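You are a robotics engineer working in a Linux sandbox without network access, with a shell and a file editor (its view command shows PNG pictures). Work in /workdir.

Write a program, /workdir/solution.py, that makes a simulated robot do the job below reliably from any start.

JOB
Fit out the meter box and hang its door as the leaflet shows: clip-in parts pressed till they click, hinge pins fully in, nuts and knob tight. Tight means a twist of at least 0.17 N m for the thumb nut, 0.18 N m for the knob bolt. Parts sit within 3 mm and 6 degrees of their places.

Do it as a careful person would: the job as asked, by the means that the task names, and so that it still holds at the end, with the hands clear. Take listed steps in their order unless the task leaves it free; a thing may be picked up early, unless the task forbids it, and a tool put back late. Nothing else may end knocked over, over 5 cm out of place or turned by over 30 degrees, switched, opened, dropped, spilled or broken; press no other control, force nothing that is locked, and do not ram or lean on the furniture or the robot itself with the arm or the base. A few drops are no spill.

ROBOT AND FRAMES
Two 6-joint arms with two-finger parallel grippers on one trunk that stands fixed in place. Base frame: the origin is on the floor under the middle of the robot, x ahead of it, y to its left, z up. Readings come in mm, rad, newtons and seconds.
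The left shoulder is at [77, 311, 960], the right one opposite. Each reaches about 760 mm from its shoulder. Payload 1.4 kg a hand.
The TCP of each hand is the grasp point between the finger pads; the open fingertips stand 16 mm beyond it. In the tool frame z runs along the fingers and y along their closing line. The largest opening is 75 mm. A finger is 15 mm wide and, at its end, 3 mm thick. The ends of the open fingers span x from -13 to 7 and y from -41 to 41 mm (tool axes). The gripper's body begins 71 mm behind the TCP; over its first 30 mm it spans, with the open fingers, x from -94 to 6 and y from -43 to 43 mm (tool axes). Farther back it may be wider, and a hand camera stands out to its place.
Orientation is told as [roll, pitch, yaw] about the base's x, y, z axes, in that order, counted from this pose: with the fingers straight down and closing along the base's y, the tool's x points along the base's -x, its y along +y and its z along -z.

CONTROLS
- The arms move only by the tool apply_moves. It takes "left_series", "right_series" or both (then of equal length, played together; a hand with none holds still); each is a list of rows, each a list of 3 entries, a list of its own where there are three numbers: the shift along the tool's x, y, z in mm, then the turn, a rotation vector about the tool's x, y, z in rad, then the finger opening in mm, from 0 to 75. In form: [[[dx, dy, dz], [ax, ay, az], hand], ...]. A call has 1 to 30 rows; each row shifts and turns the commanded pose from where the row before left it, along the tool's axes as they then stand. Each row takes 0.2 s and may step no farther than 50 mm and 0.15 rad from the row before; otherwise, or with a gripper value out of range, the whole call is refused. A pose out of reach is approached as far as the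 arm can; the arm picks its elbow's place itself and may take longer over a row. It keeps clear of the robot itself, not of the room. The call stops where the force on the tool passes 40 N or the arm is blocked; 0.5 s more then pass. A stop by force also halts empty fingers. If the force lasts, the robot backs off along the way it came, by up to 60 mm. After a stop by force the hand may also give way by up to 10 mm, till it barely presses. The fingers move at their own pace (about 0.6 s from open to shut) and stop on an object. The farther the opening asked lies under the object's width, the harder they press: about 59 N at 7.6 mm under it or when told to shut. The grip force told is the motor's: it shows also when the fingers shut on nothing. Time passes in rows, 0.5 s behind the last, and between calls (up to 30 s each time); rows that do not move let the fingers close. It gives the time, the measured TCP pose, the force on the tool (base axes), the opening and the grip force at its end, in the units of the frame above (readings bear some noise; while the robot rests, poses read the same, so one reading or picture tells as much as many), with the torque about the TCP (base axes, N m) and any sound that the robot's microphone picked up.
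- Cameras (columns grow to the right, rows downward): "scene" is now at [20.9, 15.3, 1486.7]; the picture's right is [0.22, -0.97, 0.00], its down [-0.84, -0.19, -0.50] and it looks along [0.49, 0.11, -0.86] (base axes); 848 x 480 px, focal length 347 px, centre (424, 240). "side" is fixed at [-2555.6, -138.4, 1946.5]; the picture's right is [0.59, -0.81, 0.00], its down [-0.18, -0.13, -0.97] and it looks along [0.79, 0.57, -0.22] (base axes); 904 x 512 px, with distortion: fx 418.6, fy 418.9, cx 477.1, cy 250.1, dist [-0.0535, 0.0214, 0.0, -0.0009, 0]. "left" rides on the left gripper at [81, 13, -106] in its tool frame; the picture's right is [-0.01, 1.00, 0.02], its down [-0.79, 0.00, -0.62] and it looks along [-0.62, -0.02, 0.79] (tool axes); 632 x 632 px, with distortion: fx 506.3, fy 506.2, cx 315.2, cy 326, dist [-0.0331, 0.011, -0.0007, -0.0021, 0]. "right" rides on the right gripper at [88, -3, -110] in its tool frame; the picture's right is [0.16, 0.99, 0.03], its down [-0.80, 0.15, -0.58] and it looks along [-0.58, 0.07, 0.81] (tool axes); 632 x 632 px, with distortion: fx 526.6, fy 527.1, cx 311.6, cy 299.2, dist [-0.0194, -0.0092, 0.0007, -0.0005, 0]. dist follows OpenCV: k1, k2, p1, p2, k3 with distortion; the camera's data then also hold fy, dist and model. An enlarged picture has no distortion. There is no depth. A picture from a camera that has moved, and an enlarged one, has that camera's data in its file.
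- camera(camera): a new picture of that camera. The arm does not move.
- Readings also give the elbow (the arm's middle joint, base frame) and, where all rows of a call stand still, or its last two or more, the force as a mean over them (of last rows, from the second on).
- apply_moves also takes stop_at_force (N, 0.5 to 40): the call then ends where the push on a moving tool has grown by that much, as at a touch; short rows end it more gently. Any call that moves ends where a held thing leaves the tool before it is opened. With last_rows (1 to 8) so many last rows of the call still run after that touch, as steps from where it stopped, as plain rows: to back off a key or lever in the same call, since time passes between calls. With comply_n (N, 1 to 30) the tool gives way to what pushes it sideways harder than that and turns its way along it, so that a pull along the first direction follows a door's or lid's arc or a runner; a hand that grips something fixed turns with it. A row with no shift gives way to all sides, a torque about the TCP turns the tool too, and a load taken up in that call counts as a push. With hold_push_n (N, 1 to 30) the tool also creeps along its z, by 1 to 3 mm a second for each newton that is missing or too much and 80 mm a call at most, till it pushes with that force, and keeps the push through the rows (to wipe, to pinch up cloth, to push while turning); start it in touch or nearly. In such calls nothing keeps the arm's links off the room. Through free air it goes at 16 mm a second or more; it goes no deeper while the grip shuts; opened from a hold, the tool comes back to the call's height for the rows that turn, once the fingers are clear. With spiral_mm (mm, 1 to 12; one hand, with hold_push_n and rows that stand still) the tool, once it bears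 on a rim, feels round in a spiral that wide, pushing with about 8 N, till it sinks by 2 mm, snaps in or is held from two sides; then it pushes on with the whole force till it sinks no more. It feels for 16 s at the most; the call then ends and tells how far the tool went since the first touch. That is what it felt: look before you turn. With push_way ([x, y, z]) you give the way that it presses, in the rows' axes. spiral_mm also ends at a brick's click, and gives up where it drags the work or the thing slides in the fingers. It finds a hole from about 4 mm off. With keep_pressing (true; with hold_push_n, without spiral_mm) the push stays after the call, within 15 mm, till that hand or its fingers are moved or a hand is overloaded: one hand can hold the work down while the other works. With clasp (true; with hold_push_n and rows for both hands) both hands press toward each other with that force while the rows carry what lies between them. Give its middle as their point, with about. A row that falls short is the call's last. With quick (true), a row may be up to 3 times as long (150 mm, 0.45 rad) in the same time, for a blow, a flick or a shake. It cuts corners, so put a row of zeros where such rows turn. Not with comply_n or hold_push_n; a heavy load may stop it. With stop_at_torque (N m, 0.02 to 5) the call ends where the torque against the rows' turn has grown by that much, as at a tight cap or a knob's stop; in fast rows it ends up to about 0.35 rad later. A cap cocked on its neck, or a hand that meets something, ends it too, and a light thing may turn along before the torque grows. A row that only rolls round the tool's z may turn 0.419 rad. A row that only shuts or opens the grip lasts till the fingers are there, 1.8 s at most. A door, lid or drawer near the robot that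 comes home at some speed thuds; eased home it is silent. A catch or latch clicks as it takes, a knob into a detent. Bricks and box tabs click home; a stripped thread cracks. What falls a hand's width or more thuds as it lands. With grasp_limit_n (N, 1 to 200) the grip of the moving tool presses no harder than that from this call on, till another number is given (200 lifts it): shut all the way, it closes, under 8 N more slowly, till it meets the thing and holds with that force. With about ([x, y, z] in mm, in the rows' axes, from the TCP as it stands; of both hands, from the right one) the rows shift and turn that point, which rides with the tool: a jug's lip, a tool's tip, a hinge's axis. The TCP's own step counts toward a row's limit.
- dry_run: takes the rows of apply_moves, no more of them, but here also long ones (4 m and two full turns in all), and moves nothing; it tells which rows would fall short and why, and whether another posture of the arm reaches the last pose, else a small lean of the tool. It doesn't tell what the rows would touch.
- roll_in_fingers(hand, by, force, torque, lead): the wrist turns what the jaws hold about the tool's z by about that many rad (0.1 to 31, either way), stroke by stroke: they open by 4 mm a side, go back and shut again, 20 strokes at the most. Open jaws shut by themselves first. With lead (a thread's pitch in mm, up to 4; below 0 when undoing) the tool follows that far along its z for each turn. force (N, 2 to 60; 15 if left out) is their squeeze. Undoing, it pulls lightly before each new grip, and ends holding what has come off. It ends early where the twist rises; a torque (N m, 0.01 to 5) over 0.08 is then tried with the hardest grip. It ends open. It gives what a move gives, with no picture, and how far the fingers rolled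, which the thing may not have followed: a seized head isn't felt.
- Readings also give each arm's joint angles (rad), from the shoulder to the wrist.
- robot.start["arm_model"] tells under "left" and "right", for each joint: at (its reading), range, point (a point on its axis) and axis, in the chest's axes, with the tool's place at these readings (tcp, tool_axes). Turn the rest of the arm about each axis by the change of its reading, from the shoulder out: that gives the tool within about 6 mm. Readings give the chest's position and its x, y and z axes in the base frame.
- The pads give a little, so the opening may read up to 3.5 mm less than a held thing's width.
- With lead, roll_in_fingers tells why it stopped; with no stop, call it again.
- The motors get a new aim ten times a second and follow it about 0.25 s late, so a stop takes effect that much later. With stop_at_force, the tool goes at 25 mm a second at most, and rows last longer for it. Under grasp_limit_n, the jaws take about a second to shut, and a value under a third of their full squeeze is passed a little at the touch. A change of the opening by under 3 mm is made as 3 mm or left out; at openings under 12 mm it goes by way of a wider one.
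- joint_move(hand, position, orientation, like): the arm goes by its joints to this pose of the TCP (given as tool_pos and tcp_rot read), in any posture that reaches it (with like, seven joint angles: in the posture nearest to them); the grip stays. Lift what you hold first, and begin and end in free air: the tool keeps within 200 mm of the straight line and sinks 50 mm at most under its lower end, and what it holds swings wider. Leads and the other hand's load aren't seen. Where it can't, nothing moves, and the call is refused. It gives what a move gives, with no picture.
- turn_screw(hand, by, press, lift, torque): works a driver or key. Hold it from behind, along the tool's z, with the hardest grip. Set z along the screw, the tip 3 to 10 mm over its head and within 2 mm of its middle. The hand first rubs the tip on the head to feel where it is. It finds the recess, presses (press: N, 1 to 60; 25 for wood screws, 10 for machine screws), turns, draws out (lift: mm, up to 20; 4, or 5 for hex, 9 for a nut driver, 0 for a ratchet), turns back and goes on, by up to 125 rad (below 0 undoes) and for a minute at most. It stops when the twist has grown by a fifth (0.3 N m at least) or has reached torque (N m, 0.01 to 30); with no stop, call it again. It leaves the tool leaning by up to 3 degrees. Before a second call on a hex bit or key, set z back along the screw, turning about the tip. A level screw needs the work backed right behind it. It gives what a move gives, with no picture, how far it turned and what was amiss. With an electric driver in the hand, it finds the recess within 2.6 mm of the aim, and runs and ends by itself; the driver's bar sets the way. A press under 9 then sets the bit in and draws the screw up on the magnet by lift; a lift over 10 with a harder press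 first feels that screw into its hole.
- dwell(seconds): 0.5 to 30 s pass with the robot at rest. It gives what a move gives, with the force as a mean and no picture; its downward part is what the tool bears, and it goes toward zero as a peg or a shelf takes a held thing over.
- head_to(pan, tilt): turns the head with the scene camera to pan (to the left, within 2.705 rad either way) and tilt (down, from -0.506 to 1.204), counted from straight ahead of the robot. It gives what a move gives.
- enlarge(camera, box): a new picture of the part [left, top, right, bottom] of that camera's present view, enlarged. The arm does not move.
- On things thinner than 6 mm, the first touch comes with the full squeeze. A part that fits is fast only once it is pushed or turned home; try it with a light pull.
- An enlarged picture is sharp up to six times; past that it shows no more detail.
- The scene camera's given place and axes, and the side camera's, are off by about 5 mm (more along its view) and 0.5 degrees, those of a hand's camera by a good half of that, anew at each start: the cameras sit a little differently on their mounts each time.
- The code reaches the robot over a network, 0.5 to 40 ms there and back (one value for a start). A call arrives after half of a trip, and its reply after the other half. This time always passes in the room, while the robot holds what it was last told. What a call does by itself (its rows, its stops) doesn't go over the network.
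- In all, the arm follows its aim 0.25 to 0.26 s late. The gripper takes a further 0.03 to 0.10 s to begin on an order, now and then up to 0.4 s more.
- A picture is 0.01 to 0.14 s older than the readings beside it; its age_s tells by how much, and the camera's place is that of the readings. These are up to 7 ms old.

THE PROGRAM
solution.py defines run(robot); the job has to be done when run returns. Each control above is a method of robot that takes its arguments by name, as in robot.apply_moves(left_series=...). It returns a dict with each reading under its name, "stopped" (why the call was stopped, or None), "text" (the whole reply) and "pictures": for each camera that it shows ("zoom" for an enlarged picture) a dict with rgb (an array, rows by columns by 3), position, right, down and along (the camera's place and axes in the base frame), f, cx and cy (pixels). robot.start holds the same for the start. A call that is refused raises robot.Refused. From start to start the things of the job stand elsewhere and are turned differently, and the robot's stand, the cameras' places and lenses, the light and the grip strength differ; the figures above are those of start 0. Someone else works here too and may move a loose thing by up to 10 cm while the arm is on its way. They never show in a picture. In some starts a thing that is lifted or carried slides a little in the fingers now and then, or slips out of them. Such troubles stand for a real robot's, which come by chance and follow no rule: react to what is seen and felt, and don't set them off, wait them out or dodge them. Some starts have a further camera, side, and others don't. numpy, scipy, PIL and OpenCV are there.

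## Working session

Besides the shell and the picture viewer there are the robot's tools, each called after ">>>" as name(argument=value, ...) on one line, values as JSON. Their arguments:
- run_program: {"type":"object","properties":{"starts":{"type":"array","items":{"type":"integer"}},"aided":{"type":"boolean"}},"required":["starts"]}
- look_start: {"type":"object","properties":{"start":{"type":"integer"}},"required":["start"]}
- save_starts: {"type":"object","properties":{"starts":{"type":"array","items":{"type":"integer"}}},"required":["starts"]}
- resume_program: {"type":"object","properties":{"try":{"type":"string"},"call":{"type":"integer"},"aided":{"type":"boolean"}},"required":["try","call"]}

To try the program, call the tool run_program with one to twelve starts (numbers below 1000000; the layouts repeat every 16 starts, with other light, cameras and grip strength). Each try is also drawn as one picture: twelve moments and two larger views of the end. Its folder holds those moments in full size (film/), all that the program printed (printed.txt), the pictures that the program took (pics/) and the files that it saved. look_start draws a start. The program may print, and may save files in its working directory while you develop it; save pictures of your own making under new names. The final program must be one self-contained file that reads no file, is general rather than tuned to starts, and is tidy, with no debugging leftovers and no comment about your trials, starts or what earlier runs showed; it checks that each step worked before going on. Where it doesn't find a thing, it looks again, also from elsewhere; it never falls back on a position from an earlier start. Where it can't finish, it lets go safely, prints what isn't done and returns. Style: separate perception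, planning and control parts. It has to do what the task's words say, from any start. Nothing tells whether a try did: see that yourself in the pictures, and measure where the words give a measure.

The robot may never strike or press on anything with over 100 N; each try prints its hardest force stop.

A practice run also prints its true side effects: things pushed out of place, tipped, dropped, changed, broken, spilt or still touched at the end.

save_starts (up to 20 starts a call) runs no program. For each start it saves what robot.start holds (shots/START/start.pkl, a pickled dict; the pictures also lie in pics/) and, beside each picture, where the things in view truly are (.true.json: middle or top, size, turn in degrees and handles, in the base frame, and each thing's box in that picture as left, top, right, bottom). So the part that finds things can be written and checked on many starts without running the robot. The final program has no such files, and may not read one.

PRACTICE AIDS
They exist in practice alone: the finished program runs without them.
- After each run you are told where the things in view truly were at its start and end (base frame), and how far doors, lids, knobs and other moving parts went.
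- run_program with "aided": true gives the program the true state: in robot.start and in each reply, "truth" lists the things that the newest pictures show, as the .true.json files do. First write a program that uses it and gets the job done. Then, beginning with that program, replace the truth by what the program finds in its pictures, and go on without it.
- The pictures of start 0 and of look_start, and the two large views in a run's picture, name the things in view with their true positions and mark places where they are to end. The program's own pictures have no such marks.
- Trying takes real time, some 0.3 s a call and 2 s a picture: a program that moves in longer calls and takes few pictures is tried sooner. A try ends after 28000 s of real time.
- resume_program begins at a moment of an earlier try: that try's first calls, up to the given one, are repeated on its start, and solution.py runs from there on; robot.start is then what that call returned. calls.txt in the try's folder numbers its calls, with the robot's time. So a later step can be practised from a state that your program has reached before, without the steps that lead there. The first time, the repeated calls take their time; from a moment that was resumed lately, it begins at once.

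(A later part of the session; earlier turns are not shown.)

```bash
cd /workdir && cat src/g_planning.py
```

```text
# ======================================================================================
# Planning: grasps, places to set a part down between grasps, and ways through the air.
# ======================================================================================

HOVER, STROKE_STEP, STROKE_PLAY = 28.0, 7.5 * DEG, 12.0
PARKED = {"left": pose((190, 470, 1000), rot(Z * 30 * DEG) @ TOOL_DOWN),
          "right": pose((190, -400, 1000), rot(Z * -15 * DEG) @ TOOL_DOWN)}
WORKING_DISTANCE, LONGEST_PULL = 470.0, 150.0
Grasp = collections.namedtuple("Grasp", "hand tool width")
Transfer = collections.namedtuple("Transfer", "grasp place final")


def touches(body, tool, balls, shifts):
    """For each shift of the tool, whether the balls that ride on it touch a body."""
    return (body.distance(apply(tool, balls[:, :3]) + np.asarray(shifts)[:, None]) <= balls[:, 3]).any(1)


@functools.lru_cache(maxsize=None)
def grasp_table(kind, scale):
    """All sound grasps on a kind: the tool's poses in the part's frame, the widths and how poorly each holds.

    The same list is repeated for each turn that leaves the part alike.
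    """
    body, rows, sides = Body(kind.shape, np.eye(4), scale), [], (1,) if len(kind.alike) > 1 else (1, -1)
    grid = np.array(list(itertools.product(np.linspace(-0.45, 0.45, 10), repeat=2)))
    for hold in kind.holds:
        along, height, width = cross(hold.across, Z), hold.z[1] - hold.z[0], hold.width * scale
        middle = np.array([*hold.at, np.mean(hold.z)]) * scale
        face = middle + grid @ np.array([along * min(hold.length, 30), Z * height]) * scale
        balls = gripper_balls(round(width + 2))
        for angle, side, depth in itertools.product(np.arange(-172.5, 181, 7.5) * DEG, sides, (0, 2, 4, 6.5, 10)):
            rotation = frame(side * hold.across, math.sin(angle) * along - math.cos(angle) * Z)
            tool = pose(middle - rotation @ (0, 0, FINGERTIP - depth), rotation)
            x, _, z = apply(inverse(tool), face).T
            on_pad = (z < FINGERTIP) & (z > -5) & (x < FINGER_FRONT) & (x > -6 - 0.5 * (FINGERTIP - z))
            area = on_pad.mean() * min(hold.length, 30) * height
            if area > 25 and not touches(body, tool, balls, [0 * Z])[0]:
                cramped = sum(touches(body, tool, balls, miss * np.array([X, -X, Z]) @ rotation.T).any() for miss in (1.5, 3))
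                rows.append((tool, width, 2.5 * (cramped + ramp(area, min(0.95 * hold.length * height, 150), 25))))
    tools, widths, flaws = map(np.array, zip(*rows))
    return (kind.alike[:, None] @ tools).reshape(-1, 4, 4), *np.tile([widths, flaws], len(kind.alike))


def lifted(tools, height, axis=Z):
    tools = np.array(tools)
    tools[..., :3, 3] += height * axis
    return tools


def way_out(tool):
    """The steepest way up that runs along the fingers' pads."""
    return unit(Z - tool[2, 1] * tool[:3, 1])


def pressing_pose(body, tool, opening):
    """From a grasp on a body, the pose in which the fingertips stand on its top, and the point where they do."""
    axis = body.pose[:3, 2]
    edge = np.clip(-60 * axis @ tool[:3, 0], -FINGER_FRONT, FINGER_FRONT), 0, FINGERTIP
    along = unit(cross(tool[:3, 1], axis))
    tool = shifted(tool, along * ((body.pose[:3, 3] - apply(tool, edge)) @ along))
    shifts = np.arange(45, -1, -0.25)[:, None] * axis
    tool = shifted(tool, shifts[touches(body, tool, gripper_balls(round(opening)), shifts).argmax()])
    return tool, apply(tool, edge)


def room_within(home, points):
    """How far points keep from the leaflet behind the box, the wall at the bench's end, the robot's stand and its trunk."""
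    x, y, z = np.moveaxis(home.local(points), -1, 0)
    room = np.minimum(np.maximum(BOARD_Y[1] + 12 + 0.2 * z - y, np.abs(x) - 300), 640 - x)
    x, y, z = np.moveaxis(points, -1, 0)
    return np.minimum.reduce([room, np.maximum(x - 180, z - 875), np.hypot(x - 60, np.maximum(np.abs(y) - 300, 0)) - 60])


class Space:
    """The room that the hands have: over the relief and within the bounds."""

    MARGINS = (0, 1, 2, 3, 4, 6, 8, 11, 15, 19, 24, 30, 38, 48)

    def __init__(self, relief, home, cameras):
        self.relief, self.home, self.cameras = relief, home, cameras

    def balls(self, hand, opening, load=None):
        balls = gripper_balls(round(opening), self.cameras[hand]).copy()
        balls[:, 3] += 0.015 * np.linalg.norm(balls[:, ::2] - (0, FINGERTIP), axis=1)
        if load is None:
            return balls
        points = load.world(load.shape.points[thin_out(len(load.shape.points), 200)])
        return np.vstack([balls, np.column_stack([points, np.zeros(len(points))])])

    def clearance(self, tools, balls, steps=(-2, 0, 1, 2, 3, 5)):
        """For each tool pose, how far the balls keep from the relief (up to the last step), and from the bounds."""
        points = (balls[:, :3] @ np.swapaxes(tools[:, :3, :3], 1, 2) + tools[:, None, :3, 3]).astype(np.float32)
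        cells, free = self.relief.cells(points), np.full(points.shape[:2], -999.0, np.float32)
        over = points[..., 2] - balls[:, 3].astype(np.float32) - np.float32(self.relief.bench)
        for step in steps:
            margins = np.abs(np.subtract.outer(balls[:, 3] + step, self.MARGINS)).argmin(1)
            for number in np.unique(margins):
                some = np.flatnonzero(margins == number)
                heights = self.relief.grown(self.MARGINS[number]).ravel()[cells[:, some]]
                free[:, some] = np.maximum(free[:, some], np.minimum(over[:, some] - heights / np.float32(10), step))
        return np.column_stack([free.min(1), (room_within(self.home, points) - balls[:, 3]).min(1)])

    def blindness(self, hand, tools, target):
        """For each tool pose, from 0 to 1, how badly the hand's camera sees a point."""
        eyes = tools[:, :3, :3] @ self.cameras[hand] + tools[:, :3, 3]
        rays = target + np.linspace(0.08, 0.9, 50)[:, None, None] * (eyes - target)
        hidden = ramp((self.relief.height(rays, 1) - rays[..., 2]).max(0), -2, 4)
        return np.maximum(hidden, ramp(unit(eyes - target)[:, 2], 0.45, 0.1))

    def route(self, hand, start, goal, opening, load=None):
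        """Joint waypoints from one posture to another, by the lowest way that keeps clear."""
        balls, steps = self.balls(hand, opening, load), (0, 3, 6, 12)
        ends = np.array([forward(hand, start), forward(hand, goal)])
        at_ends = self.clearance(ends, balls, steps)
        best, least = None, math.inf
        for corners in self._detours(hand, start, goal, ends):
            tools = np.array([forward(hand, a + (b - a) * share) for a, b in zip(corners, corners[1:])
                              for share in np.linspace(0, 1, 2 + int(sweep(b - a) / 14))])
            away = np.linalg.norm(tools[:, None, :3, 3] - ends[:, :3, 3], axis=2)
            needed = np.minimum((at_ends - 2.5 + 0.15 * np.maximum(away - 60, 0)[..., None]).min(1), 11)
            lack = float((needed - self.clearance(tools, balls, steps)).max())
            if lack < least:
                best, least = corners, lack
            if lack <= 0:
                break
        return best if least < 8 else None

    def _detours(self, hand, start, goal, ends):
        yield [start, goal]
        for rise, back in sorted(itertools.product((0, 20, 45, 75, 110, 150), (0, 50, 110)), key=sum):
            height = ends[:, 2, 3].max() + rise
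            ups = [reachable_near(hand, lifted(end, (height - end[2, 3]) * share)) for end in ends for share in (0.5, 1)]
            backs = [reachable_near(hand, shifted(forward(hand, up), -back * X)) for up in ups[1::2] if back]
            yield [start, ups[0], ups[1], *backs, ups[3], ups[2], goal]


def sweep(turns):
    """About how far (mm) the gripper's outermost points go with these turns of the joints."""
    return norm(turns * [500, 450, 300, 220, 180, 200])


def reachable_near(hand, tool):
    """Joints for a tool pose, leaning the tool outward about its TCP if it is out of reach."""
    side = cross(unit((tool[:3, 3] - ARM_BASE[hand]) * [1, 1, 0]), Z)
    leans = np.arange(0, 0.7, 0.02)
    joints, margins = solve_joints(hand, [turned(tool, lean * side, tool[:3, 3]) for lean in leans])
    return np.clip(joints[np.argmax(np.minimum(margins, 0.1) - 0.05 * leans)], JOINT_LOW + 0.05, JOINT_HIGH - 0.05)


def nearest_pose(hand, joints, tools, space, opening):
    """Which of some tool poses is in reach, keeps clear of things and is nearest to a posture."""
    postures, margins = solve_joints(hand, tools)
    costs = np.array([sweep(posture - joints) for posture in postures]) + 2e4 * np.maximum(0.16 - margins, 0)
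    costs += 1e3 * ramp(tools[:, 2, 2], -0.5, 0)
    some = np.argsort(costs)[:200]
    free = space.clearance(tools[some], space.balls(hand, opening)).min(1)
    return some[np.argmin(costs[some] + 400 * np.maximum(2 - free, 0))]


class Planner:
    """Finds the cheapest chain of picks and puts that takes a part from where it lies to one of some places."""

    PICK_COST = 4.0

    def __init__(self, kind, scale, space, offsets, failed=()):
        self.tools, self.widths, flaws = grasp_table(kind, scale)
        self.space, self.offsets, self.middle, self.folds = space, offsets, kind.shape.middle * scale, len(kind.alike)
        self.flaws = flaws + np.random.default_rng(len(failed)).uniform(0, len(failed), (2, len(flaws)))
        for grasp in failed:
            unlike = (((self.tools[:, 2] - grasp.tool[2]) / [0.3, 0.3, 0.3, 4]) ** 2).sum(1)
            self.flaws[HANDS.index(grasp.hand)] += 2 * np.exp(-unlike) * (self.widths == grasp.width)

    def _reach_costs(self, place, approach):
        """For each hand and grasp, the cost of the postures at a place and at the start of the approach to it."""
        tools = place @ self.tools
        costs = np.full((2, len(tools)), np.inf)
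        some = np.flatnonzero(tools[:, 2, 2] < -0.1)
        lean = np.arccos(-tools[some, 2, 2].clip(-1, 1))
        lean = lean ** 2 + 3 * ramp(lean, 0.95, 1.45)
        for number, hand in enumerate(HANDS):
            if norm(place[:2, 3] - ARM_BASE[hand][:2]) < 820:
                there, before = solve_joints(hand, [tools[some], lifted(tools[some], 1, approach)], self.offsets[hand])[1]
                margin = np.minimum(there, before + 0.02)
                costs[number, some] = np.where(margin > 0.09, 2 * ramp(margin, 0.25, 0.09) + lean, np.inf)
        return costs

    def _crowding_costs(self, place, costs, spare):
        """Adds the costs of coming close to things, with the fingers opened by `spare`, and of a poor view."""
        for (number, hand), width in itertools.product(enumerate(HANDS), np.unique(self.widths)):
            some = np.flatnonzero(np.isfinite(costs[number]) & (self.widths == width))
            balls = self.space.balls(hand, min(width + spare, 75))
            if len(some):
                costs[number, some], before = np.inf, costs[number].copy()
                some = some[self.space.clearance(place @ self.tools[some], balls[::-5], (0,)).min(1) >= 0]
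                free = self.space.clearance(place @ self.tools[some], balls).min(1)
                blind = self.space.blindness(hand, lifted(place @ self.tools[some], 15), apply(place, self.middle) + 5 * Z)
                costs[number, some] = before[some] + np.where(free > 0, 4 * ramp(free, 4.5, 0) ** 2, np.inf) + 6 * blind
        return costs

    def first_transfer(self, start, goals, stops, approach):
        """The first pick and put of the best chain, or None.

        `stops` are places where the part may be set down; the goals are come at from a shift of `approach`.
        """
        places, approaches = [start, *goals, *stops], [HOVER * Z] + [approach] * len(goals) + [HOVER * Z] * len(stops)
        costs = np.array([self._reach_costs(*pair) for pair in zip(places, approaches)]) + self.flaws / 2
        tilts = np.abs((np.array(places)[:, None, 2, :3] * self.tools[:, :3, 1]).sum(-1))
        costs[0] += np.where(tilts[0] < 0.65, 6 * tilts[0] ** 2, np.inf)
        costs[1 + len(goals):] += np.where(tilts[1 + len(goals):, None] < 0.1, 0, np.inf)
        by_turn, checked = costs.reshape(len(places), 2, self.folds, -1), set()
        while True:
            chain = self._cheapest_chain(by_turn.min(2).reshape(len(places), -1), len(goals))
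            if not chain:
                return None
            fresh = {0, *(place for _, place in chain)} - checked
            if not fresh:
                number, index = divmod(chain[0][0], by_turn.shape[3])
                pick, put = self.tools[index::by_turn.shape[3]][by_turn[[0, chain[0][1]], number, :, index].argmin(1)]
                grasp = Grasp(HANDS[number], pick, self.widths[index])
                return Transfer(grasp, places[chain[0][1]] @ put @ inverse(pick), len(chain) == 1)
            for place in fresh:
                self._crowding_costs(places[place], costs[place], 5 if 0 < place <= len(goals) else 7)
            checked |= fresh

    def _cheapest_chain(self, costs, goal_count):
        """Pairs of grasp and place that lead from place 0 to a goal."""
        to_go = np.full(len(costs), np.inf)
        to_go[1:1 + goal_count] = 0
        stages = []
        for _ in range(4):
            onward = costs + to_go[:, None]
            totals = costs + onward.min(0) + self.PICK_COST
            to_go = totals.min(1)
            stages.append((to_go[0], totals.argmin(1), onward))
            to_go[0] = np.inf
            if min(stage[0] for stage in stages) < to_go.min() + self.PICK_COST:
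                break
        length = int(np.argmin([stage[0] for stage in stages]))
        chain, place = [], 0
        for _, grasps, onward in stages[length::-1] if np.isfinite(stages[length][0]) else []:
            chain.append((grasps[place], int(onward[:, grasps[place]].argmin())))
            place = chain[-1][1]
        return chain


def turning_stroke(kind, scale, place, space, offsets):
    """The best hand, and its tool's poses through one clockwise stroke, to turn a part about its upright axis."""
    tools, widths, flaws = grasp_table(kind, scale)
    some = (tools[:, 0, 1] > 0.999) & (tools[:, 2, 2] < -0.6) & (flaws < flaws.min() + 1.2)
    count = round(2 * math.pi / STROKE_STEP)
    turns = place @ np.array([pose(rotation=rot(-Z * k * STROKE_STEP)) for k in range(count)])
    best, most = None, -math.inf
    for hand, (tool, flaw) in itertools.product(HANDS, zip(tools[some], flaws[some])):
        poses = turns @ tool
        good = solve_joints(hand, [poses, lifted(poses, 15)], offsets[hand])[1].min(0) > 0.13
        if good.sum() > 4:
            good[good] = space.clearance(poses[good], space.balls(hand, widths[0] + STROKE_PLAY)).min(1) > 0.9
            lengths = [min(np.argmin(np.append(np.roll(good, -first), False)), 25) for first in range(count)]
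            first = int(np.argmax(lengths))
            merit = math.log(lengths[first] + 1) - 0.7 * flaw - 2.0 * math.acos(max(-tool[2, 2], 0) - 1e-9)
            if lengths[first] > 4 and merit > most:
                best, most = (hand, np.roll(poses, -first, 0)[:lengths[first]], widths[0]), merit
    return best


def resting_places(kind, box, relief, near):
    """Ways to set a part down on free spots of the board: before each arm, between them and near a point."""
    top = box.world((0, 0, BOARD_TOP))[2]
    flat = np.abs(relief.bench + relief.grown(0) / 10 - top) < 1
    room = cv2.distanceTransform(flat.astype(np.uint8), cv2.DIST_L2, 3)[::4, ::4]
    spots = np.moveaxis(np.indices(room.shape), 0, -1) * 4 + relief.CORNER
    radius = kind.shape.radius * box.scale
    places = []
    for wish in ((450, 250), (430, 0), (450, -250), near[:2]):
        cost = np.linalg.norm(spots - wish, axis=2) - 6 * np.minimum(room, radius + 30) + 1e4 * (room < radius + 4)
        best = np.unravel_index(cost.argmin(), cost.shape)
        for rest, yaw in itertools.product(kind.stands if cost[best] < 5e3 else [], np.arange(0, 360, 30)):
            if rest[2, 2] > 0.9 and yaw * len(kind.alike) >= 360:
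                continue
            body = Body(kind.shape, pose(rotation=rot(Z * yaw * DEG) @ rest), box.scale)
            places.append(shifted(body.pose, np.append(spots[best] - body.middle[:2], top - body.corners[:, 2].min())))
    return places


def wide_resting_places(kind, box, home, relief):
    """Ways to lay the fuse board or the door down so that it lies firm: on the board, or across the box's rim."""
    corners = kind.shape.pieces[0].corners[:4] * box.scale
    outline = np.vstack([np.linspace(a, b, int(norm(b - a) / 3)) for a, b in zip(corners, np.roll(corners, -1, 0))])
    inside = np.vstack([outline[::4] * share for share in np.linspace(0.1, 1, 10)])
    spots = np.array(list(itertools.product(range(350, 651, 30), range(-450, 541, 30), [0])))
    places = []
    for yaw, level in itertools.product(np.arange(0, 180, 15) * DEG + yaw_of(box.pose), (BOARD_TOP, RIM)):
        turn, height = rot(Z * yaw), box.world((0, 0, level))[2]
        tops = relief.height(spots[:, None] + inside @ turn.T, 8).max(1)
        for spot in spots[np.abs(tops - height) < 1]:
            rim = spot + outline @ turn.T
            feet = rim[relief.height(rim, 1) > height - 1, :2].astype(np.float32)
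            if len(feet) > 2 and cv2.pointPolygonTest(cv2.convexHull(feet), spot[:2].tolist(), True) > 22:
                if room_within(home, rim + height * Z).min() > 5:
                    places += [pose(spot + height * Z, turn @ rot(Z * half)) for half in (0, math.pi)]
    return places


def wall_pose(hand, box, x, distance, offset):
    """A pose in which the shut fingers hook behind the box's front wall, or (to go back) point at its face."""
    if distance < 0:
        spot, finger, leans = box.world((x, -100.4, RIM)), (FINGER_FRONT, 0, -9), np.arange(0.1, 0.9, 0.03)
        outward = unit((spot - ARM_BASE[hand]) * [1, 1, 0])
    else:
        spot, finger, leans = box.world((x, -102, 30)), (-6, 0, FINGERTIP), np.arange(0.9, 1.1, 0.03)
        outward = unit(unit((spot - ARM_BASE[hand]) * [1, 1, 0]) + 2 * box.pose[:3, 1])
    turns = [frame(-box.pose[:3, 0], math.sin(lean) * outward - math.cos(lean) * Z) for lean in leans]
    tools = [pose(spot - turn @ finger, turn) for turn in turns]
    margins = np.min([solve_joints(hand, [shifted(tool, shift) for tool in tools], offset)[1]
                      for shift in (0 * Z, 20 * Z, distance * box.pose[:3, 1])], 0)
    return tools[np.argmax(np.minimum(margins, 0.14) - 0.01 * leans)]


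def viewing_postures(hand, mount, box, count):
    """Postures, as unlike as can be, from which a hand's camera sees the box from a safe height."""
    random, tools = np.random.default_rng(0), []
    for _ in range(2500):
        rotation = rot(Z * random.uniform(-1.9, 1.9)) @ rot(np.append(random.uniform(-0.6, 0.6, 2), 0)) @ TOOL_DOWN
        sight = rotation @ apply(mount, (0, -30, random.uniform(270, 400)))
        tools.append(pose(box.world((*random.uniform(-40, 40, 2), 20)) - sight, rotation))
    joints, margins = solve_joints(hand, tools)
    joints = joints[(margins > 0.22) & (np.array(tools)[:, 2, 3] > box.world((0, 0, RIM))[2] + 85)]
    chosen = [joints[np.argmin(np.linalg.norm(joints - np.median(joints, 0), axis=1))]]
    while len(chosen) < count:
        chosen.append(joints[np.argmax(np.linalg.norm((joints[:, None] - chosen) * [2, 2, 1, 1, 1, 0.5], axis=2).min(1))])
    return chosen
```

```bash
cd /workdir && cat src/h_control.py src/i_handling.py
```

```text
# ======================================================================================
# Control, part 1: moving the soft arms.  Each joint acts as a spring with friction, so the
# commanded pose is set ahead of the wanted one by what friction, load and push will take.
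# ======================================================================================

STIFFNESS = np.array([80e3, 80e3, 80e3, 10e3, 10e3, 10e3])
Waypoint = collections.namedtuple("Waypoint", "joints torques")


def friction(joints):
    return np.array([0.28, 0.52 + 0.62 * abs(math.sin(joints[1])), 0.35, 0.35, 0.42, 0.34]) * DEG


def eased(count):
    """Shares of a way, one for each row, that start and end gently."""
    t = np.arange(1, count + 1) / count
    return t - 0.85 * np.sin(2 * math.pi * t) / (2 * math.pi)


def hitch(reply):
    """Why a call was stopped or fell short, if it did."""
    return reply["stopped"] or next((line for line in reply["text"].splitlines() if "out of reach" in line), None)


class Arm:
    def __init__(self, robot, hand, calibration):
        self.robot, self.hand, self.calibration = robot, hand, calibration
        self.command, self.in_step, self.sounds = None, False, ""
        self.note(robot.start)
        self.opening = min(self.width, 75.0)
        self.target, self.torques, self.heading = self.joints, np.zeros(6), np.zeros(6)
        self.part, self.load, self.weight, self.grip = None, None, 0.0, 0.0

    def note(self, reply):
        """Takes this arm's readings from a reply; after a stop the commanded pose is no longer known exactly."""
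        read = pose_from_reading(reply[self.hand + "_tool_pos"], reply[self.hand + "_tcp_rot"])
        if self.command is None or hitch(reply):
            self.command, self.in_step = read, False
        self.note_pose(read)
        self.width, self.twist = reply[self.hand + "_gripper_width"], reply[self.hand + "_wrist_torque"][2]
        self.sounds += "".join(line for line in reply["text"].splitlines() if "heard" in line)

    def note_pose(self, read):
        reading, aim = solve_joints(self.hand, [read, self.command])[0]
        self.posture = Posture(reading, np.clip((aim - reading) / friction(reading), -1, 1))

    @property
    def joints(self):
        return self.posture.reading + self.calibration.error(self.hand, self.posture)

    @property
    def tool(self):
        return forward(self.hand, self.joints)

    @property
    def held(self):
        return self.load.at(self.tool @ self.load.pose)

    def take(self, part, place):
        """Notes that a part now rides in the fingers, at a pose in the tool's frame."""
        self.weight, self.grip, self.sounds = part.kind.weight * part.body.scale ** 3, self.width, ""
        self.part, self.load, part.body = part, part.body.at(place), None

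    def drop(self):
        part, self.part, self.load, self.weight = self.part, None, None, 0.0
        self.target, self.torques = self.joints, np.zeros(6)
        return part

    def solve(self, tool):
        return solve_joints(self.hand, tool, self.calibration[self.hand, "offset"])

    def get_in_step(self, command=None):
        """Makes the commanded pose a known one again. The hand has to be in free air."""
        self.command = self.command if command is None else command
        reply = self.robot.joint_move(hand=self.hand, position=self.command[:3, 3].tolist(),
                                      orientation=angles_of(self.command))
        self.in_step = True
        self.note(reply)
        self.target = self.joints

    def burden(self, joints):
        """The torques that it takes to bear the load."""
        if not self.part:
            return 0.0
        lever = forward(self.hand, joints)[:3, :3] @ self.load.middle
        return self.weight * np.concatenate([Z, cross(lever, Z)]) @ jacobian(self.hand, joints)

    def rows(self, waypoints):
        """The rows of apply_moves that lead through the waypoints."""
        rows, reached, heading = [], self.joints, self.posture.strain
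        error, last = reached - self.posture.reading, solve_joints(self.hand, self.command)[0]
        for joints, torques in waypoints:
            moving = np.abs(joints - reached) > 0.05 * DEG
            heading, reached = np.where(moving, np.sign(joints - reached), heading), np.where(moving, joints, reached)
            lead = heading * friction(joints) + (torques + self.burden(joints)) / STIFFNESS
            error = self.calibration.error(self.hand, Posture(joints - error, np.clip(lead / friction(joints), -1, 1)))
            aim = np.clip(joints - error + lead, JOINT_LOW + 0.02, JOINT_HIGH - 0.02)
            aim[2] = max(aim[2], FOREARM_BEND + LEAST_BEND)
            distance, angle = gap(self.command, forward(self.hand, aim))
            count = 1 + int(max(distance / 46, angle / 0.138))
            for step in range(1, count + 1):
                change = inverse(self.command) @ forward(self.hand, last + (aim - last) * step / count)
                shift, turn = change[:3, 3].round(1), rotvec(change).round(3)
                rows.append([shift.tolist(), turn.tolist(), self.opening])
                self.command = self.command @ pose(shift, rot(turn))
            last, self.target, self.torques, self.heading = aim, joints, torques, heading
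        return rows

    def waypoint(self, tool, force=(0, 0, 0), at=None, moment=(0, 0, 0)):
        """The tool at a pose, exerting a force (at a point; else at the TCP) and a moment."""
        joints, margin = self.solve(tool)
        if margin < 0:
            raise Trouble("a pose is out of reach")
        lever = np.zeros(3) if at is None else at - tool[:3, 3]
        return Waypoint(joints, np.concatenate([force, moment + cross(lever, force)]) @ jacobian(self.hand, joints))

    def line(self, goal, *push, speed=40.0, start=None):
        """Waypoints straight to a tool pose, building up a push on the way (see `waypoint`)."""
        start, end = start or Waypoint(self.target, self.torques), self.waypoint(goal, *push)
        first = forward(self.hand, start.joints)
        distance, angle = gap(first, goal)
        strain = np.abs((end.torques - start.torques) / STIFFNESS).max()
        shares = eased(min(2 + int(max(distance, 150 * angle, 200 * strain) / (0.2 * speed)), 26))
        joints = self.solve([blend(first, goal, share) for share in shares])[0]
        return [Waypoint(q, start.torques + share * (end.torques - start.torques)) for q, share in zip(joints, shares)]

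    def arc(self, tool, about, angle, force=(0, 0, 0)):
        """Waypoints that turn the tool about an upright axis, exerting a force there."""
        shares = eased(2 + int(abs(angle) / 0.2))
        return [self.waypoint(turned(tool, share * angle * Z, about), force, about) for share in shares]

    def follow(self, path):
        drive({self: path + path[-1:]})

    def glide(self, goal, *push, **options):
        self.follow(self.line(goal, *push, **options))

    def home_in(self, goal, tolerance, back=Z):
        """Goes to a pose. Each landing scatters, so one that is off is made anew from a little way back."""
        self.glide(goal, speed=25)
        for attempt in range(5):
            if gap(self.tool, goal)[0] > tolerance * (1 + 0.15 * attempt):
                path = self.line(shifted(goal, 9 * back))
                self.follow(path + self.line(goal, speed=15, start=path[-1]))

    def fly(self, corners):
        """Goes through joint postures at a steady pace."""
        lengths = np.cumsum([0] + [sweep(b - a) + 1e-6 for a, b in zip(corners, corners[1:])])
        marks = np.union1d(lengths[1:], lengths[-1] * eased(3 + int(lengths[-1] / (25 if self.weight > 1 else 36))))
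        path = np.column_stack([np.interp(marks, lengths, column) for column in np.transpose(corners)])
        drive({self: [Waypoint(joints, np.zeros(6)) for joints in path]})

    def rise(self, height):
        self.fly([self.target, reachable_near(self.hand, lifted(self.tool, height))])

    def set_fingers(self, opening, **options):
        self.opening = float(np.clip(opening, 0, 75))
        play({self: [[[0, 0, 0], [0, 0, 0], self.opening]] * 2}, **options)


def drive(paths, **options):
    """Takes one arm, or both together, through waypoints."""
    play({arm: arm.rows(path) for arm, path in paths.items()}, **options)


def play(series, **options):
    count = max(len(rows) for rows in series.values())
    series = {arm: rows + [[[0, 0, 0], [0, 0, 0], arm.opening]] * (count - len(rows)) for arm, rows in series.items()}
    for first in range(0, count, 30):
        robot = next(iter(series)).robot
        reply = robot.apply_moves(**{arm.hand + "_series": rows[first:first + 30] for arm, rows in series.items()}, **options)
        for arm in series:
            arm.note(reply)
            if hitch(reply):
                arm.target, arm.torques = arm.joints, np.zeros(6)
        if hitch(reply):
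            raise Trouble(hitch(reply))


# ======================================================================================
# Control, part 2: picking parts up, carrying them and setting them down.
# ======================================================================================

class Handler:
    """Moves parts about with one hand at a time, while the other one is parked."""

    def __init__(self, robot):
        self.robot, self.world = robot, World(robot)
        self.calibration = self.world.calibration
        self.arms = {hand: Arm(robot, hand, self.calibration) for hand in HANDS}
        self.latest_pick = None

    def get_bearings(self):
        """Finds the box, learns from views of it how each arm's readings err, and finds the parts."""
        world = self.world
        for hand, arm in self.arms.items():
            arm.get_in_step(PARKED[hand])
        world.find_box()
        for hand, arm in self.arms.items():
            arm.opening, seen = 30.0, 0
            for joints in viewing_postures(hand, self.calibration.mount(hand), world.box, 14):
                if seen < 7:
                    arm.fly([arm.joints, joints])
                    view = world.hand_view(arm)
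                    if seen < 3:
                        world.sight_fingers(arm, view)
                    if world.sight(arm, view, world.box.middle, 0.38):
                        world.note_grey(view, hand)
                        seen += 1
            arm.fly([arm.joints, arm.solve(PARKED[hand])[0]])
            if seen < 4:
                raise Trouble(f"the {hand} camera does not show the box")
        world.take_stock()

    @property
    def offsets(self):
        return {hand: self.calibration[hand, "offset"] for hand in HANDS}

    def space(self, *without):
        cameras = {hand: tuple(np.rint(self.calibration.mounts[hand][:3, 3])) for hand in HANDS}
        return Space(self.world.relief(*without), self.world.home, cameras)

    def travel(self, arm, tool):
        """Goes through the air to a pose, clear of what stands on the bench."""
        if not arm.in_step:
            arm.get_in_step()
        goal = reachable_near(arm.hand, tool)
        corners = self.space().route(arm.hand, arm.target, goal, max(arm.opening, arm.width), arm.load)
        if not corners:
            raise Trouble("there is no free way")
        arm.fly(corners)

    def park(self, *arms):
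        for arm in arms or self.arms.values():
            if gap(arm.tool, PARKED[arm.hand])[0] > 60:
                self.travel(arm, PARKED[arm.hand])

    def call_up(self, hand):
        """Parks the other arm, and uses the free view that this gives to see whether the box has moved."""
        other = self.arms[HANDS[hand == "left"]]
        if gap(other.tool, PARKED[other.hand])[0] > 60:
            self.park()
            self.world.track_jig()
        return self.arms[hand]

    def roomy_opening(self, arm, tool, width, space):
        """A wide opening for a grasp that still leaves the fingers room."""
        def merit(opening):
            return min(space.clearance(tool[None], space.balls(arm.hand, opening)).min(), 4.0) + 0.3 * opening

        return max((min(width + spare, 75) for spare in (5, 7, 9, 12, 16)), key=merit)

    def pick(self, part, grasp):
        """Looks at a part from close by, takes it and lifts it. Gives the arm."""
        world, arm, self.latest_pick = self.world, self.call_up(grasp.hand), (part, grasp)
        tool = part.body.pose @ grasp.tool
        arm.opening, up = self.roomy_opening(arm, tool, grasp.width, self.space(part)), way_out(tool)
        rise = max(part.body.corners[:, 2].max() + 12 - apply(tool, (0, 0, FINGERTIP))[2], 22)
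        self.travel(arm, lifted(tool, rise, up))
        self.look_at(arm, part)
        tool = part.body.pose @ grasp.tool
        if gap(arm.tool, lifted(tool, rise, up))[0] > 2.5:
            arm.glide(lifted(tool, rise - 4, up))
        arm.home_in(tool, 1.6, up)
        arm.set_fingers(0)
        if not -4.5 < arm.width - grasp.width < 3:
            raise Trouble(f"the fingers shut to {arm.width} mm on the {grasp.width:.1f} mm of the {part.kind.name}")
        arm.take(part, centred(inverse(arm.tool) @ part.body.pose, inverse(grasp.tool)))
        arm.glide(lifted(arm.tool, HOVER))
        if not world.sight_load(arm, world.hand_view(arm)):
            raise Trouble(f"the {part.kind.name} sits badly in the fingers")
        return arm

    def hover(self, arm, place, height, axis=Z):
        """Carries the load to over a place, and looks how hand and load stand."""
        self.travel(arm, lifted(place @ inverse(arm.load.pose), height, axis))
        self.check(arm, place)

    def check(self, arm, place):
        view = self.world.hand_view(arm)
        self.world.sight(arm, view, place[:3, 3])
        if not any(self.world.sight_load(arm, view, doubt) for doubt in (1.0, 4.0)):
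            raise Trouble(f"the {arm.part.kind.name} has slipped in the fingers")

    def release(self, arm, place):
        """Lets go of the load at a place and draws back."""
        tool, held = arm.tool, arm.load.at(place)
        arm.set_fingers(self.roomy_opening(arm, tool, arm.width + 2, self.space()))
        arm.drop().body = held
        arm.glide(lifted(tool, 15, way_out(tool)))
        arm.rise(max(held.corners[:, 2].max() + 14 - apply(arm.tool, (0, 0, FINGERTIP))[2], 8))

    def lower(self, arm, place):
        tool = place @ inverse(arm.load.pose)
        path = arm.line(tool)
        arm.follow(path + arm.line(tool, -(arm.weight + 0.8) * Z, place[:3, 3], start=path[-1]))
        self.release(arm, shifted(place, (arm.held.pose - place)[:3, 3] * [1, 1, 0]))

    def put(self, arm, place):
        part = arm.part
        self.hover(arm, place, HOVER)
        self.lower(arm, place)
        self.look_at(arm, part)

    def look_at(self, arm, part):
        view = self.world.hand_view(arm)
        self.world.sight(arm, view, part.body.middle)
        if not self.world.sight_part(view, part):
            part.body = None
            self.world.find_missing(self.world.finder(view, arm.hand), 1.35)
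            raise Trouble(f"the {part.kind.name} is no longer where it was")

    def search(self):
        """Looks with the hands, into the box and over both ends of the board, for parts that the head doesn't see."""
        world = self.world
        for hand, side in (("left", 0), ("left", -1), ("right", 0), ("right", 1)):
            spot = world.box.at(world.box.place(pose((300 * side, -70, 0))))
            for joints in viewing_postures(hand, self.calibration.mount(hand), spot, 4):
                if not all(part.body for part in world.parts):
                    arm = self.call_up(hand)
                    self.travel(arm, forward(hand, joints))
                    view = world.hand_view(arm)
                    world.sight(arm, view, spot.middle)
                    world.find_missing(world.finder(view, hand), 1.35)

    def stops(self, part, near):
        """The places where a part may be set down."""
        box, relief = self.world.box, self.space(part).relief
        if part.kind.large:
            return wide_resting_places(part.kind, box, self.world.home, relief)
        return resting_places(part.kind, box, relief, near)

    def get_clear(self, arm):
        """After trouble: eases off, sets down what the hand still holds and parks it."""
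        if not arm.in_step:
            arm.get_in_step()
        if gap(arm.tool, PARKED[arm.hand])[0] < 60 and not arm.part:
            return
        arm.fly([arm.target, arm.joints])
        if arm.part and (arm.width < 0.5 * arm.grip or arm.part.fitted):
            arm.drop()
        if not arm.part and arm.width > 3:
            arm.set_fingers(max(arm.opening, arm.width + 8))
        arm.rise(35)
        if arm.part:
            places = (np.array(self.stops(arm.part, arm.held.middle))[:, None] @ arm.part.kind.alike).reshape(-1, 4, 4)
            place = places[nearest_pose(arm.hand, arm.joints, places @ inverse(arm.load.pose), self.space(), arm.width + 8)]
            self.travel(arm, lifted(place @ inverse(arm.load.pose), HOVER))
            self.lower(arm, place)
        self.park(arm)

    def bring(self, part, goals, approach=HOVER * Z):
        """Takes a part in a grasp that suits one of some places, setting it down on the way if need be.

        The places are in the box's frame. Gives the arm and the place that it suits, in the room.
        """
        for _ in range(5):
            box = self.world.box
            planner = Planner(part.kind, box.scale, self.space(part), self.offsets, part.failed_grasps)
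            transfer = planner.first_transfer(part.body.pose, box.pose @ goals, self.stops(part, part.body.middle), approach)
            if not transfer:
                break
            arm = self.pick(part, transfer.grasp)
            place = self.world.box.pose @ inverse(box.pose) @ transfer.place
            if transfer.final:
                return arm, place
            self.put(arm, place)
        raise Trouble(f"no grasp takes the {part.kind.name} to its place")

    def strays(self):
        """The small parts that would not ride safely on the board: off it, on its very edge, or apt to roll or topple."""
        box = self.world.box

        def astray(part):
            (x, y, _), height = box.local(part.body.middle), box.local(part.body.corners)[:, 2].min() - BOARD_TOP
            unsteady = part.kind is KNOB or part.kind.round and abs(part.body.pose[2, 2]) < 0.9
            return height < -4 or y < BOARD_Y[0] + 5 or abs(x) > BOARD_X[1] - 5 or unsteady and height < 10

        return [part for part in self.world.parts if part.body and not (part.kind.large or part.fitted) and astray(part)]

    def put_on_board(self, part):
        places = resting_places(part.kind, self.world.box, self.space(part).relief, part.body.middle)
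        upright = [place for place in places if place[2, 2] > 0.9]
        self.put(*self.bring(part, inverse(self.world.box.pose) @ (upright or places)))

    def slide_jig(self, offset):
        """Slides the box on its board, with both hands on its front wall, to some way before its first place."""
        box, home, touches = self.world.box, self.world.home, {}
        spots = np.array([(-85, -101, 0), (85, -101, 0)])
        distances = (home.world(spots) - box.world(spots)) @ home.pose[:3, 1] - offset
        if abs(distances.mean()) < 15:
            return
        way, lengths = np.sign(distances.mean()) * home.pose[:3, 1], np.sign(distances.mean()) * distances
        self.park()
        for arm, x in zip(self.arms.values(), spots[:, 0]):
            arm.opening = 0.0
            touches[arm] = wall_pose(arm.hand, box, x, distances.mean(), self.calibration[arm.hand, "offset"])
            self.travel(arm, shifted(touches[arm], 35 * Z - 8 * way))
            self.world.sight(arm, self.world.hand_view(arm), touches[arm][:3, 3])
            arm.glide(shifted(touches[arm], -7 * way))
        gone, forces = 0.0, np.full(2, 3.0)
        try:
            while gone < lengths.mean() - 5 and forces.max() < 26:
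                aims = lengths * min((gone + 8) / lengths.mean(), 1)
                drive({arm: arm.line(shifted(touches[arm], aim * way), force * way, speed=15)
                       for arm, aim, force in zip(touches, aims, forces)})
                reached = np.array([(arm.tool - touch)[:3, 3] @ way for arm, touch in touches.items()]) - 0.2 * forces
                gone, forces = max(reached.mean(), 0), np.maximum(forces + np.clip(0.2 * (aims - reached), -1.5, 1.5), 2)
        finally:
            drive({arm: arm.line(shifted(arm.tool, -10 * way)) for arm in touches})
            self.world.move_jig(pose(gone * way))
            for arm in touches:
                arm.rise(40)
            self.park()
            self.world.track_jig(10.0)


def centred(found, planned):
    """Where a part comes to sit in the tool's frame, once the closing fingers have squared and centred it."""
    middle = apply(found @ inverse(planned), (0, 0, 10))
    square = turned(found, rotvec(swing(found[:3, :3] @ planned[1, :3], Y)), middle)
    return shifted(square, -middle[1] * Y)
```

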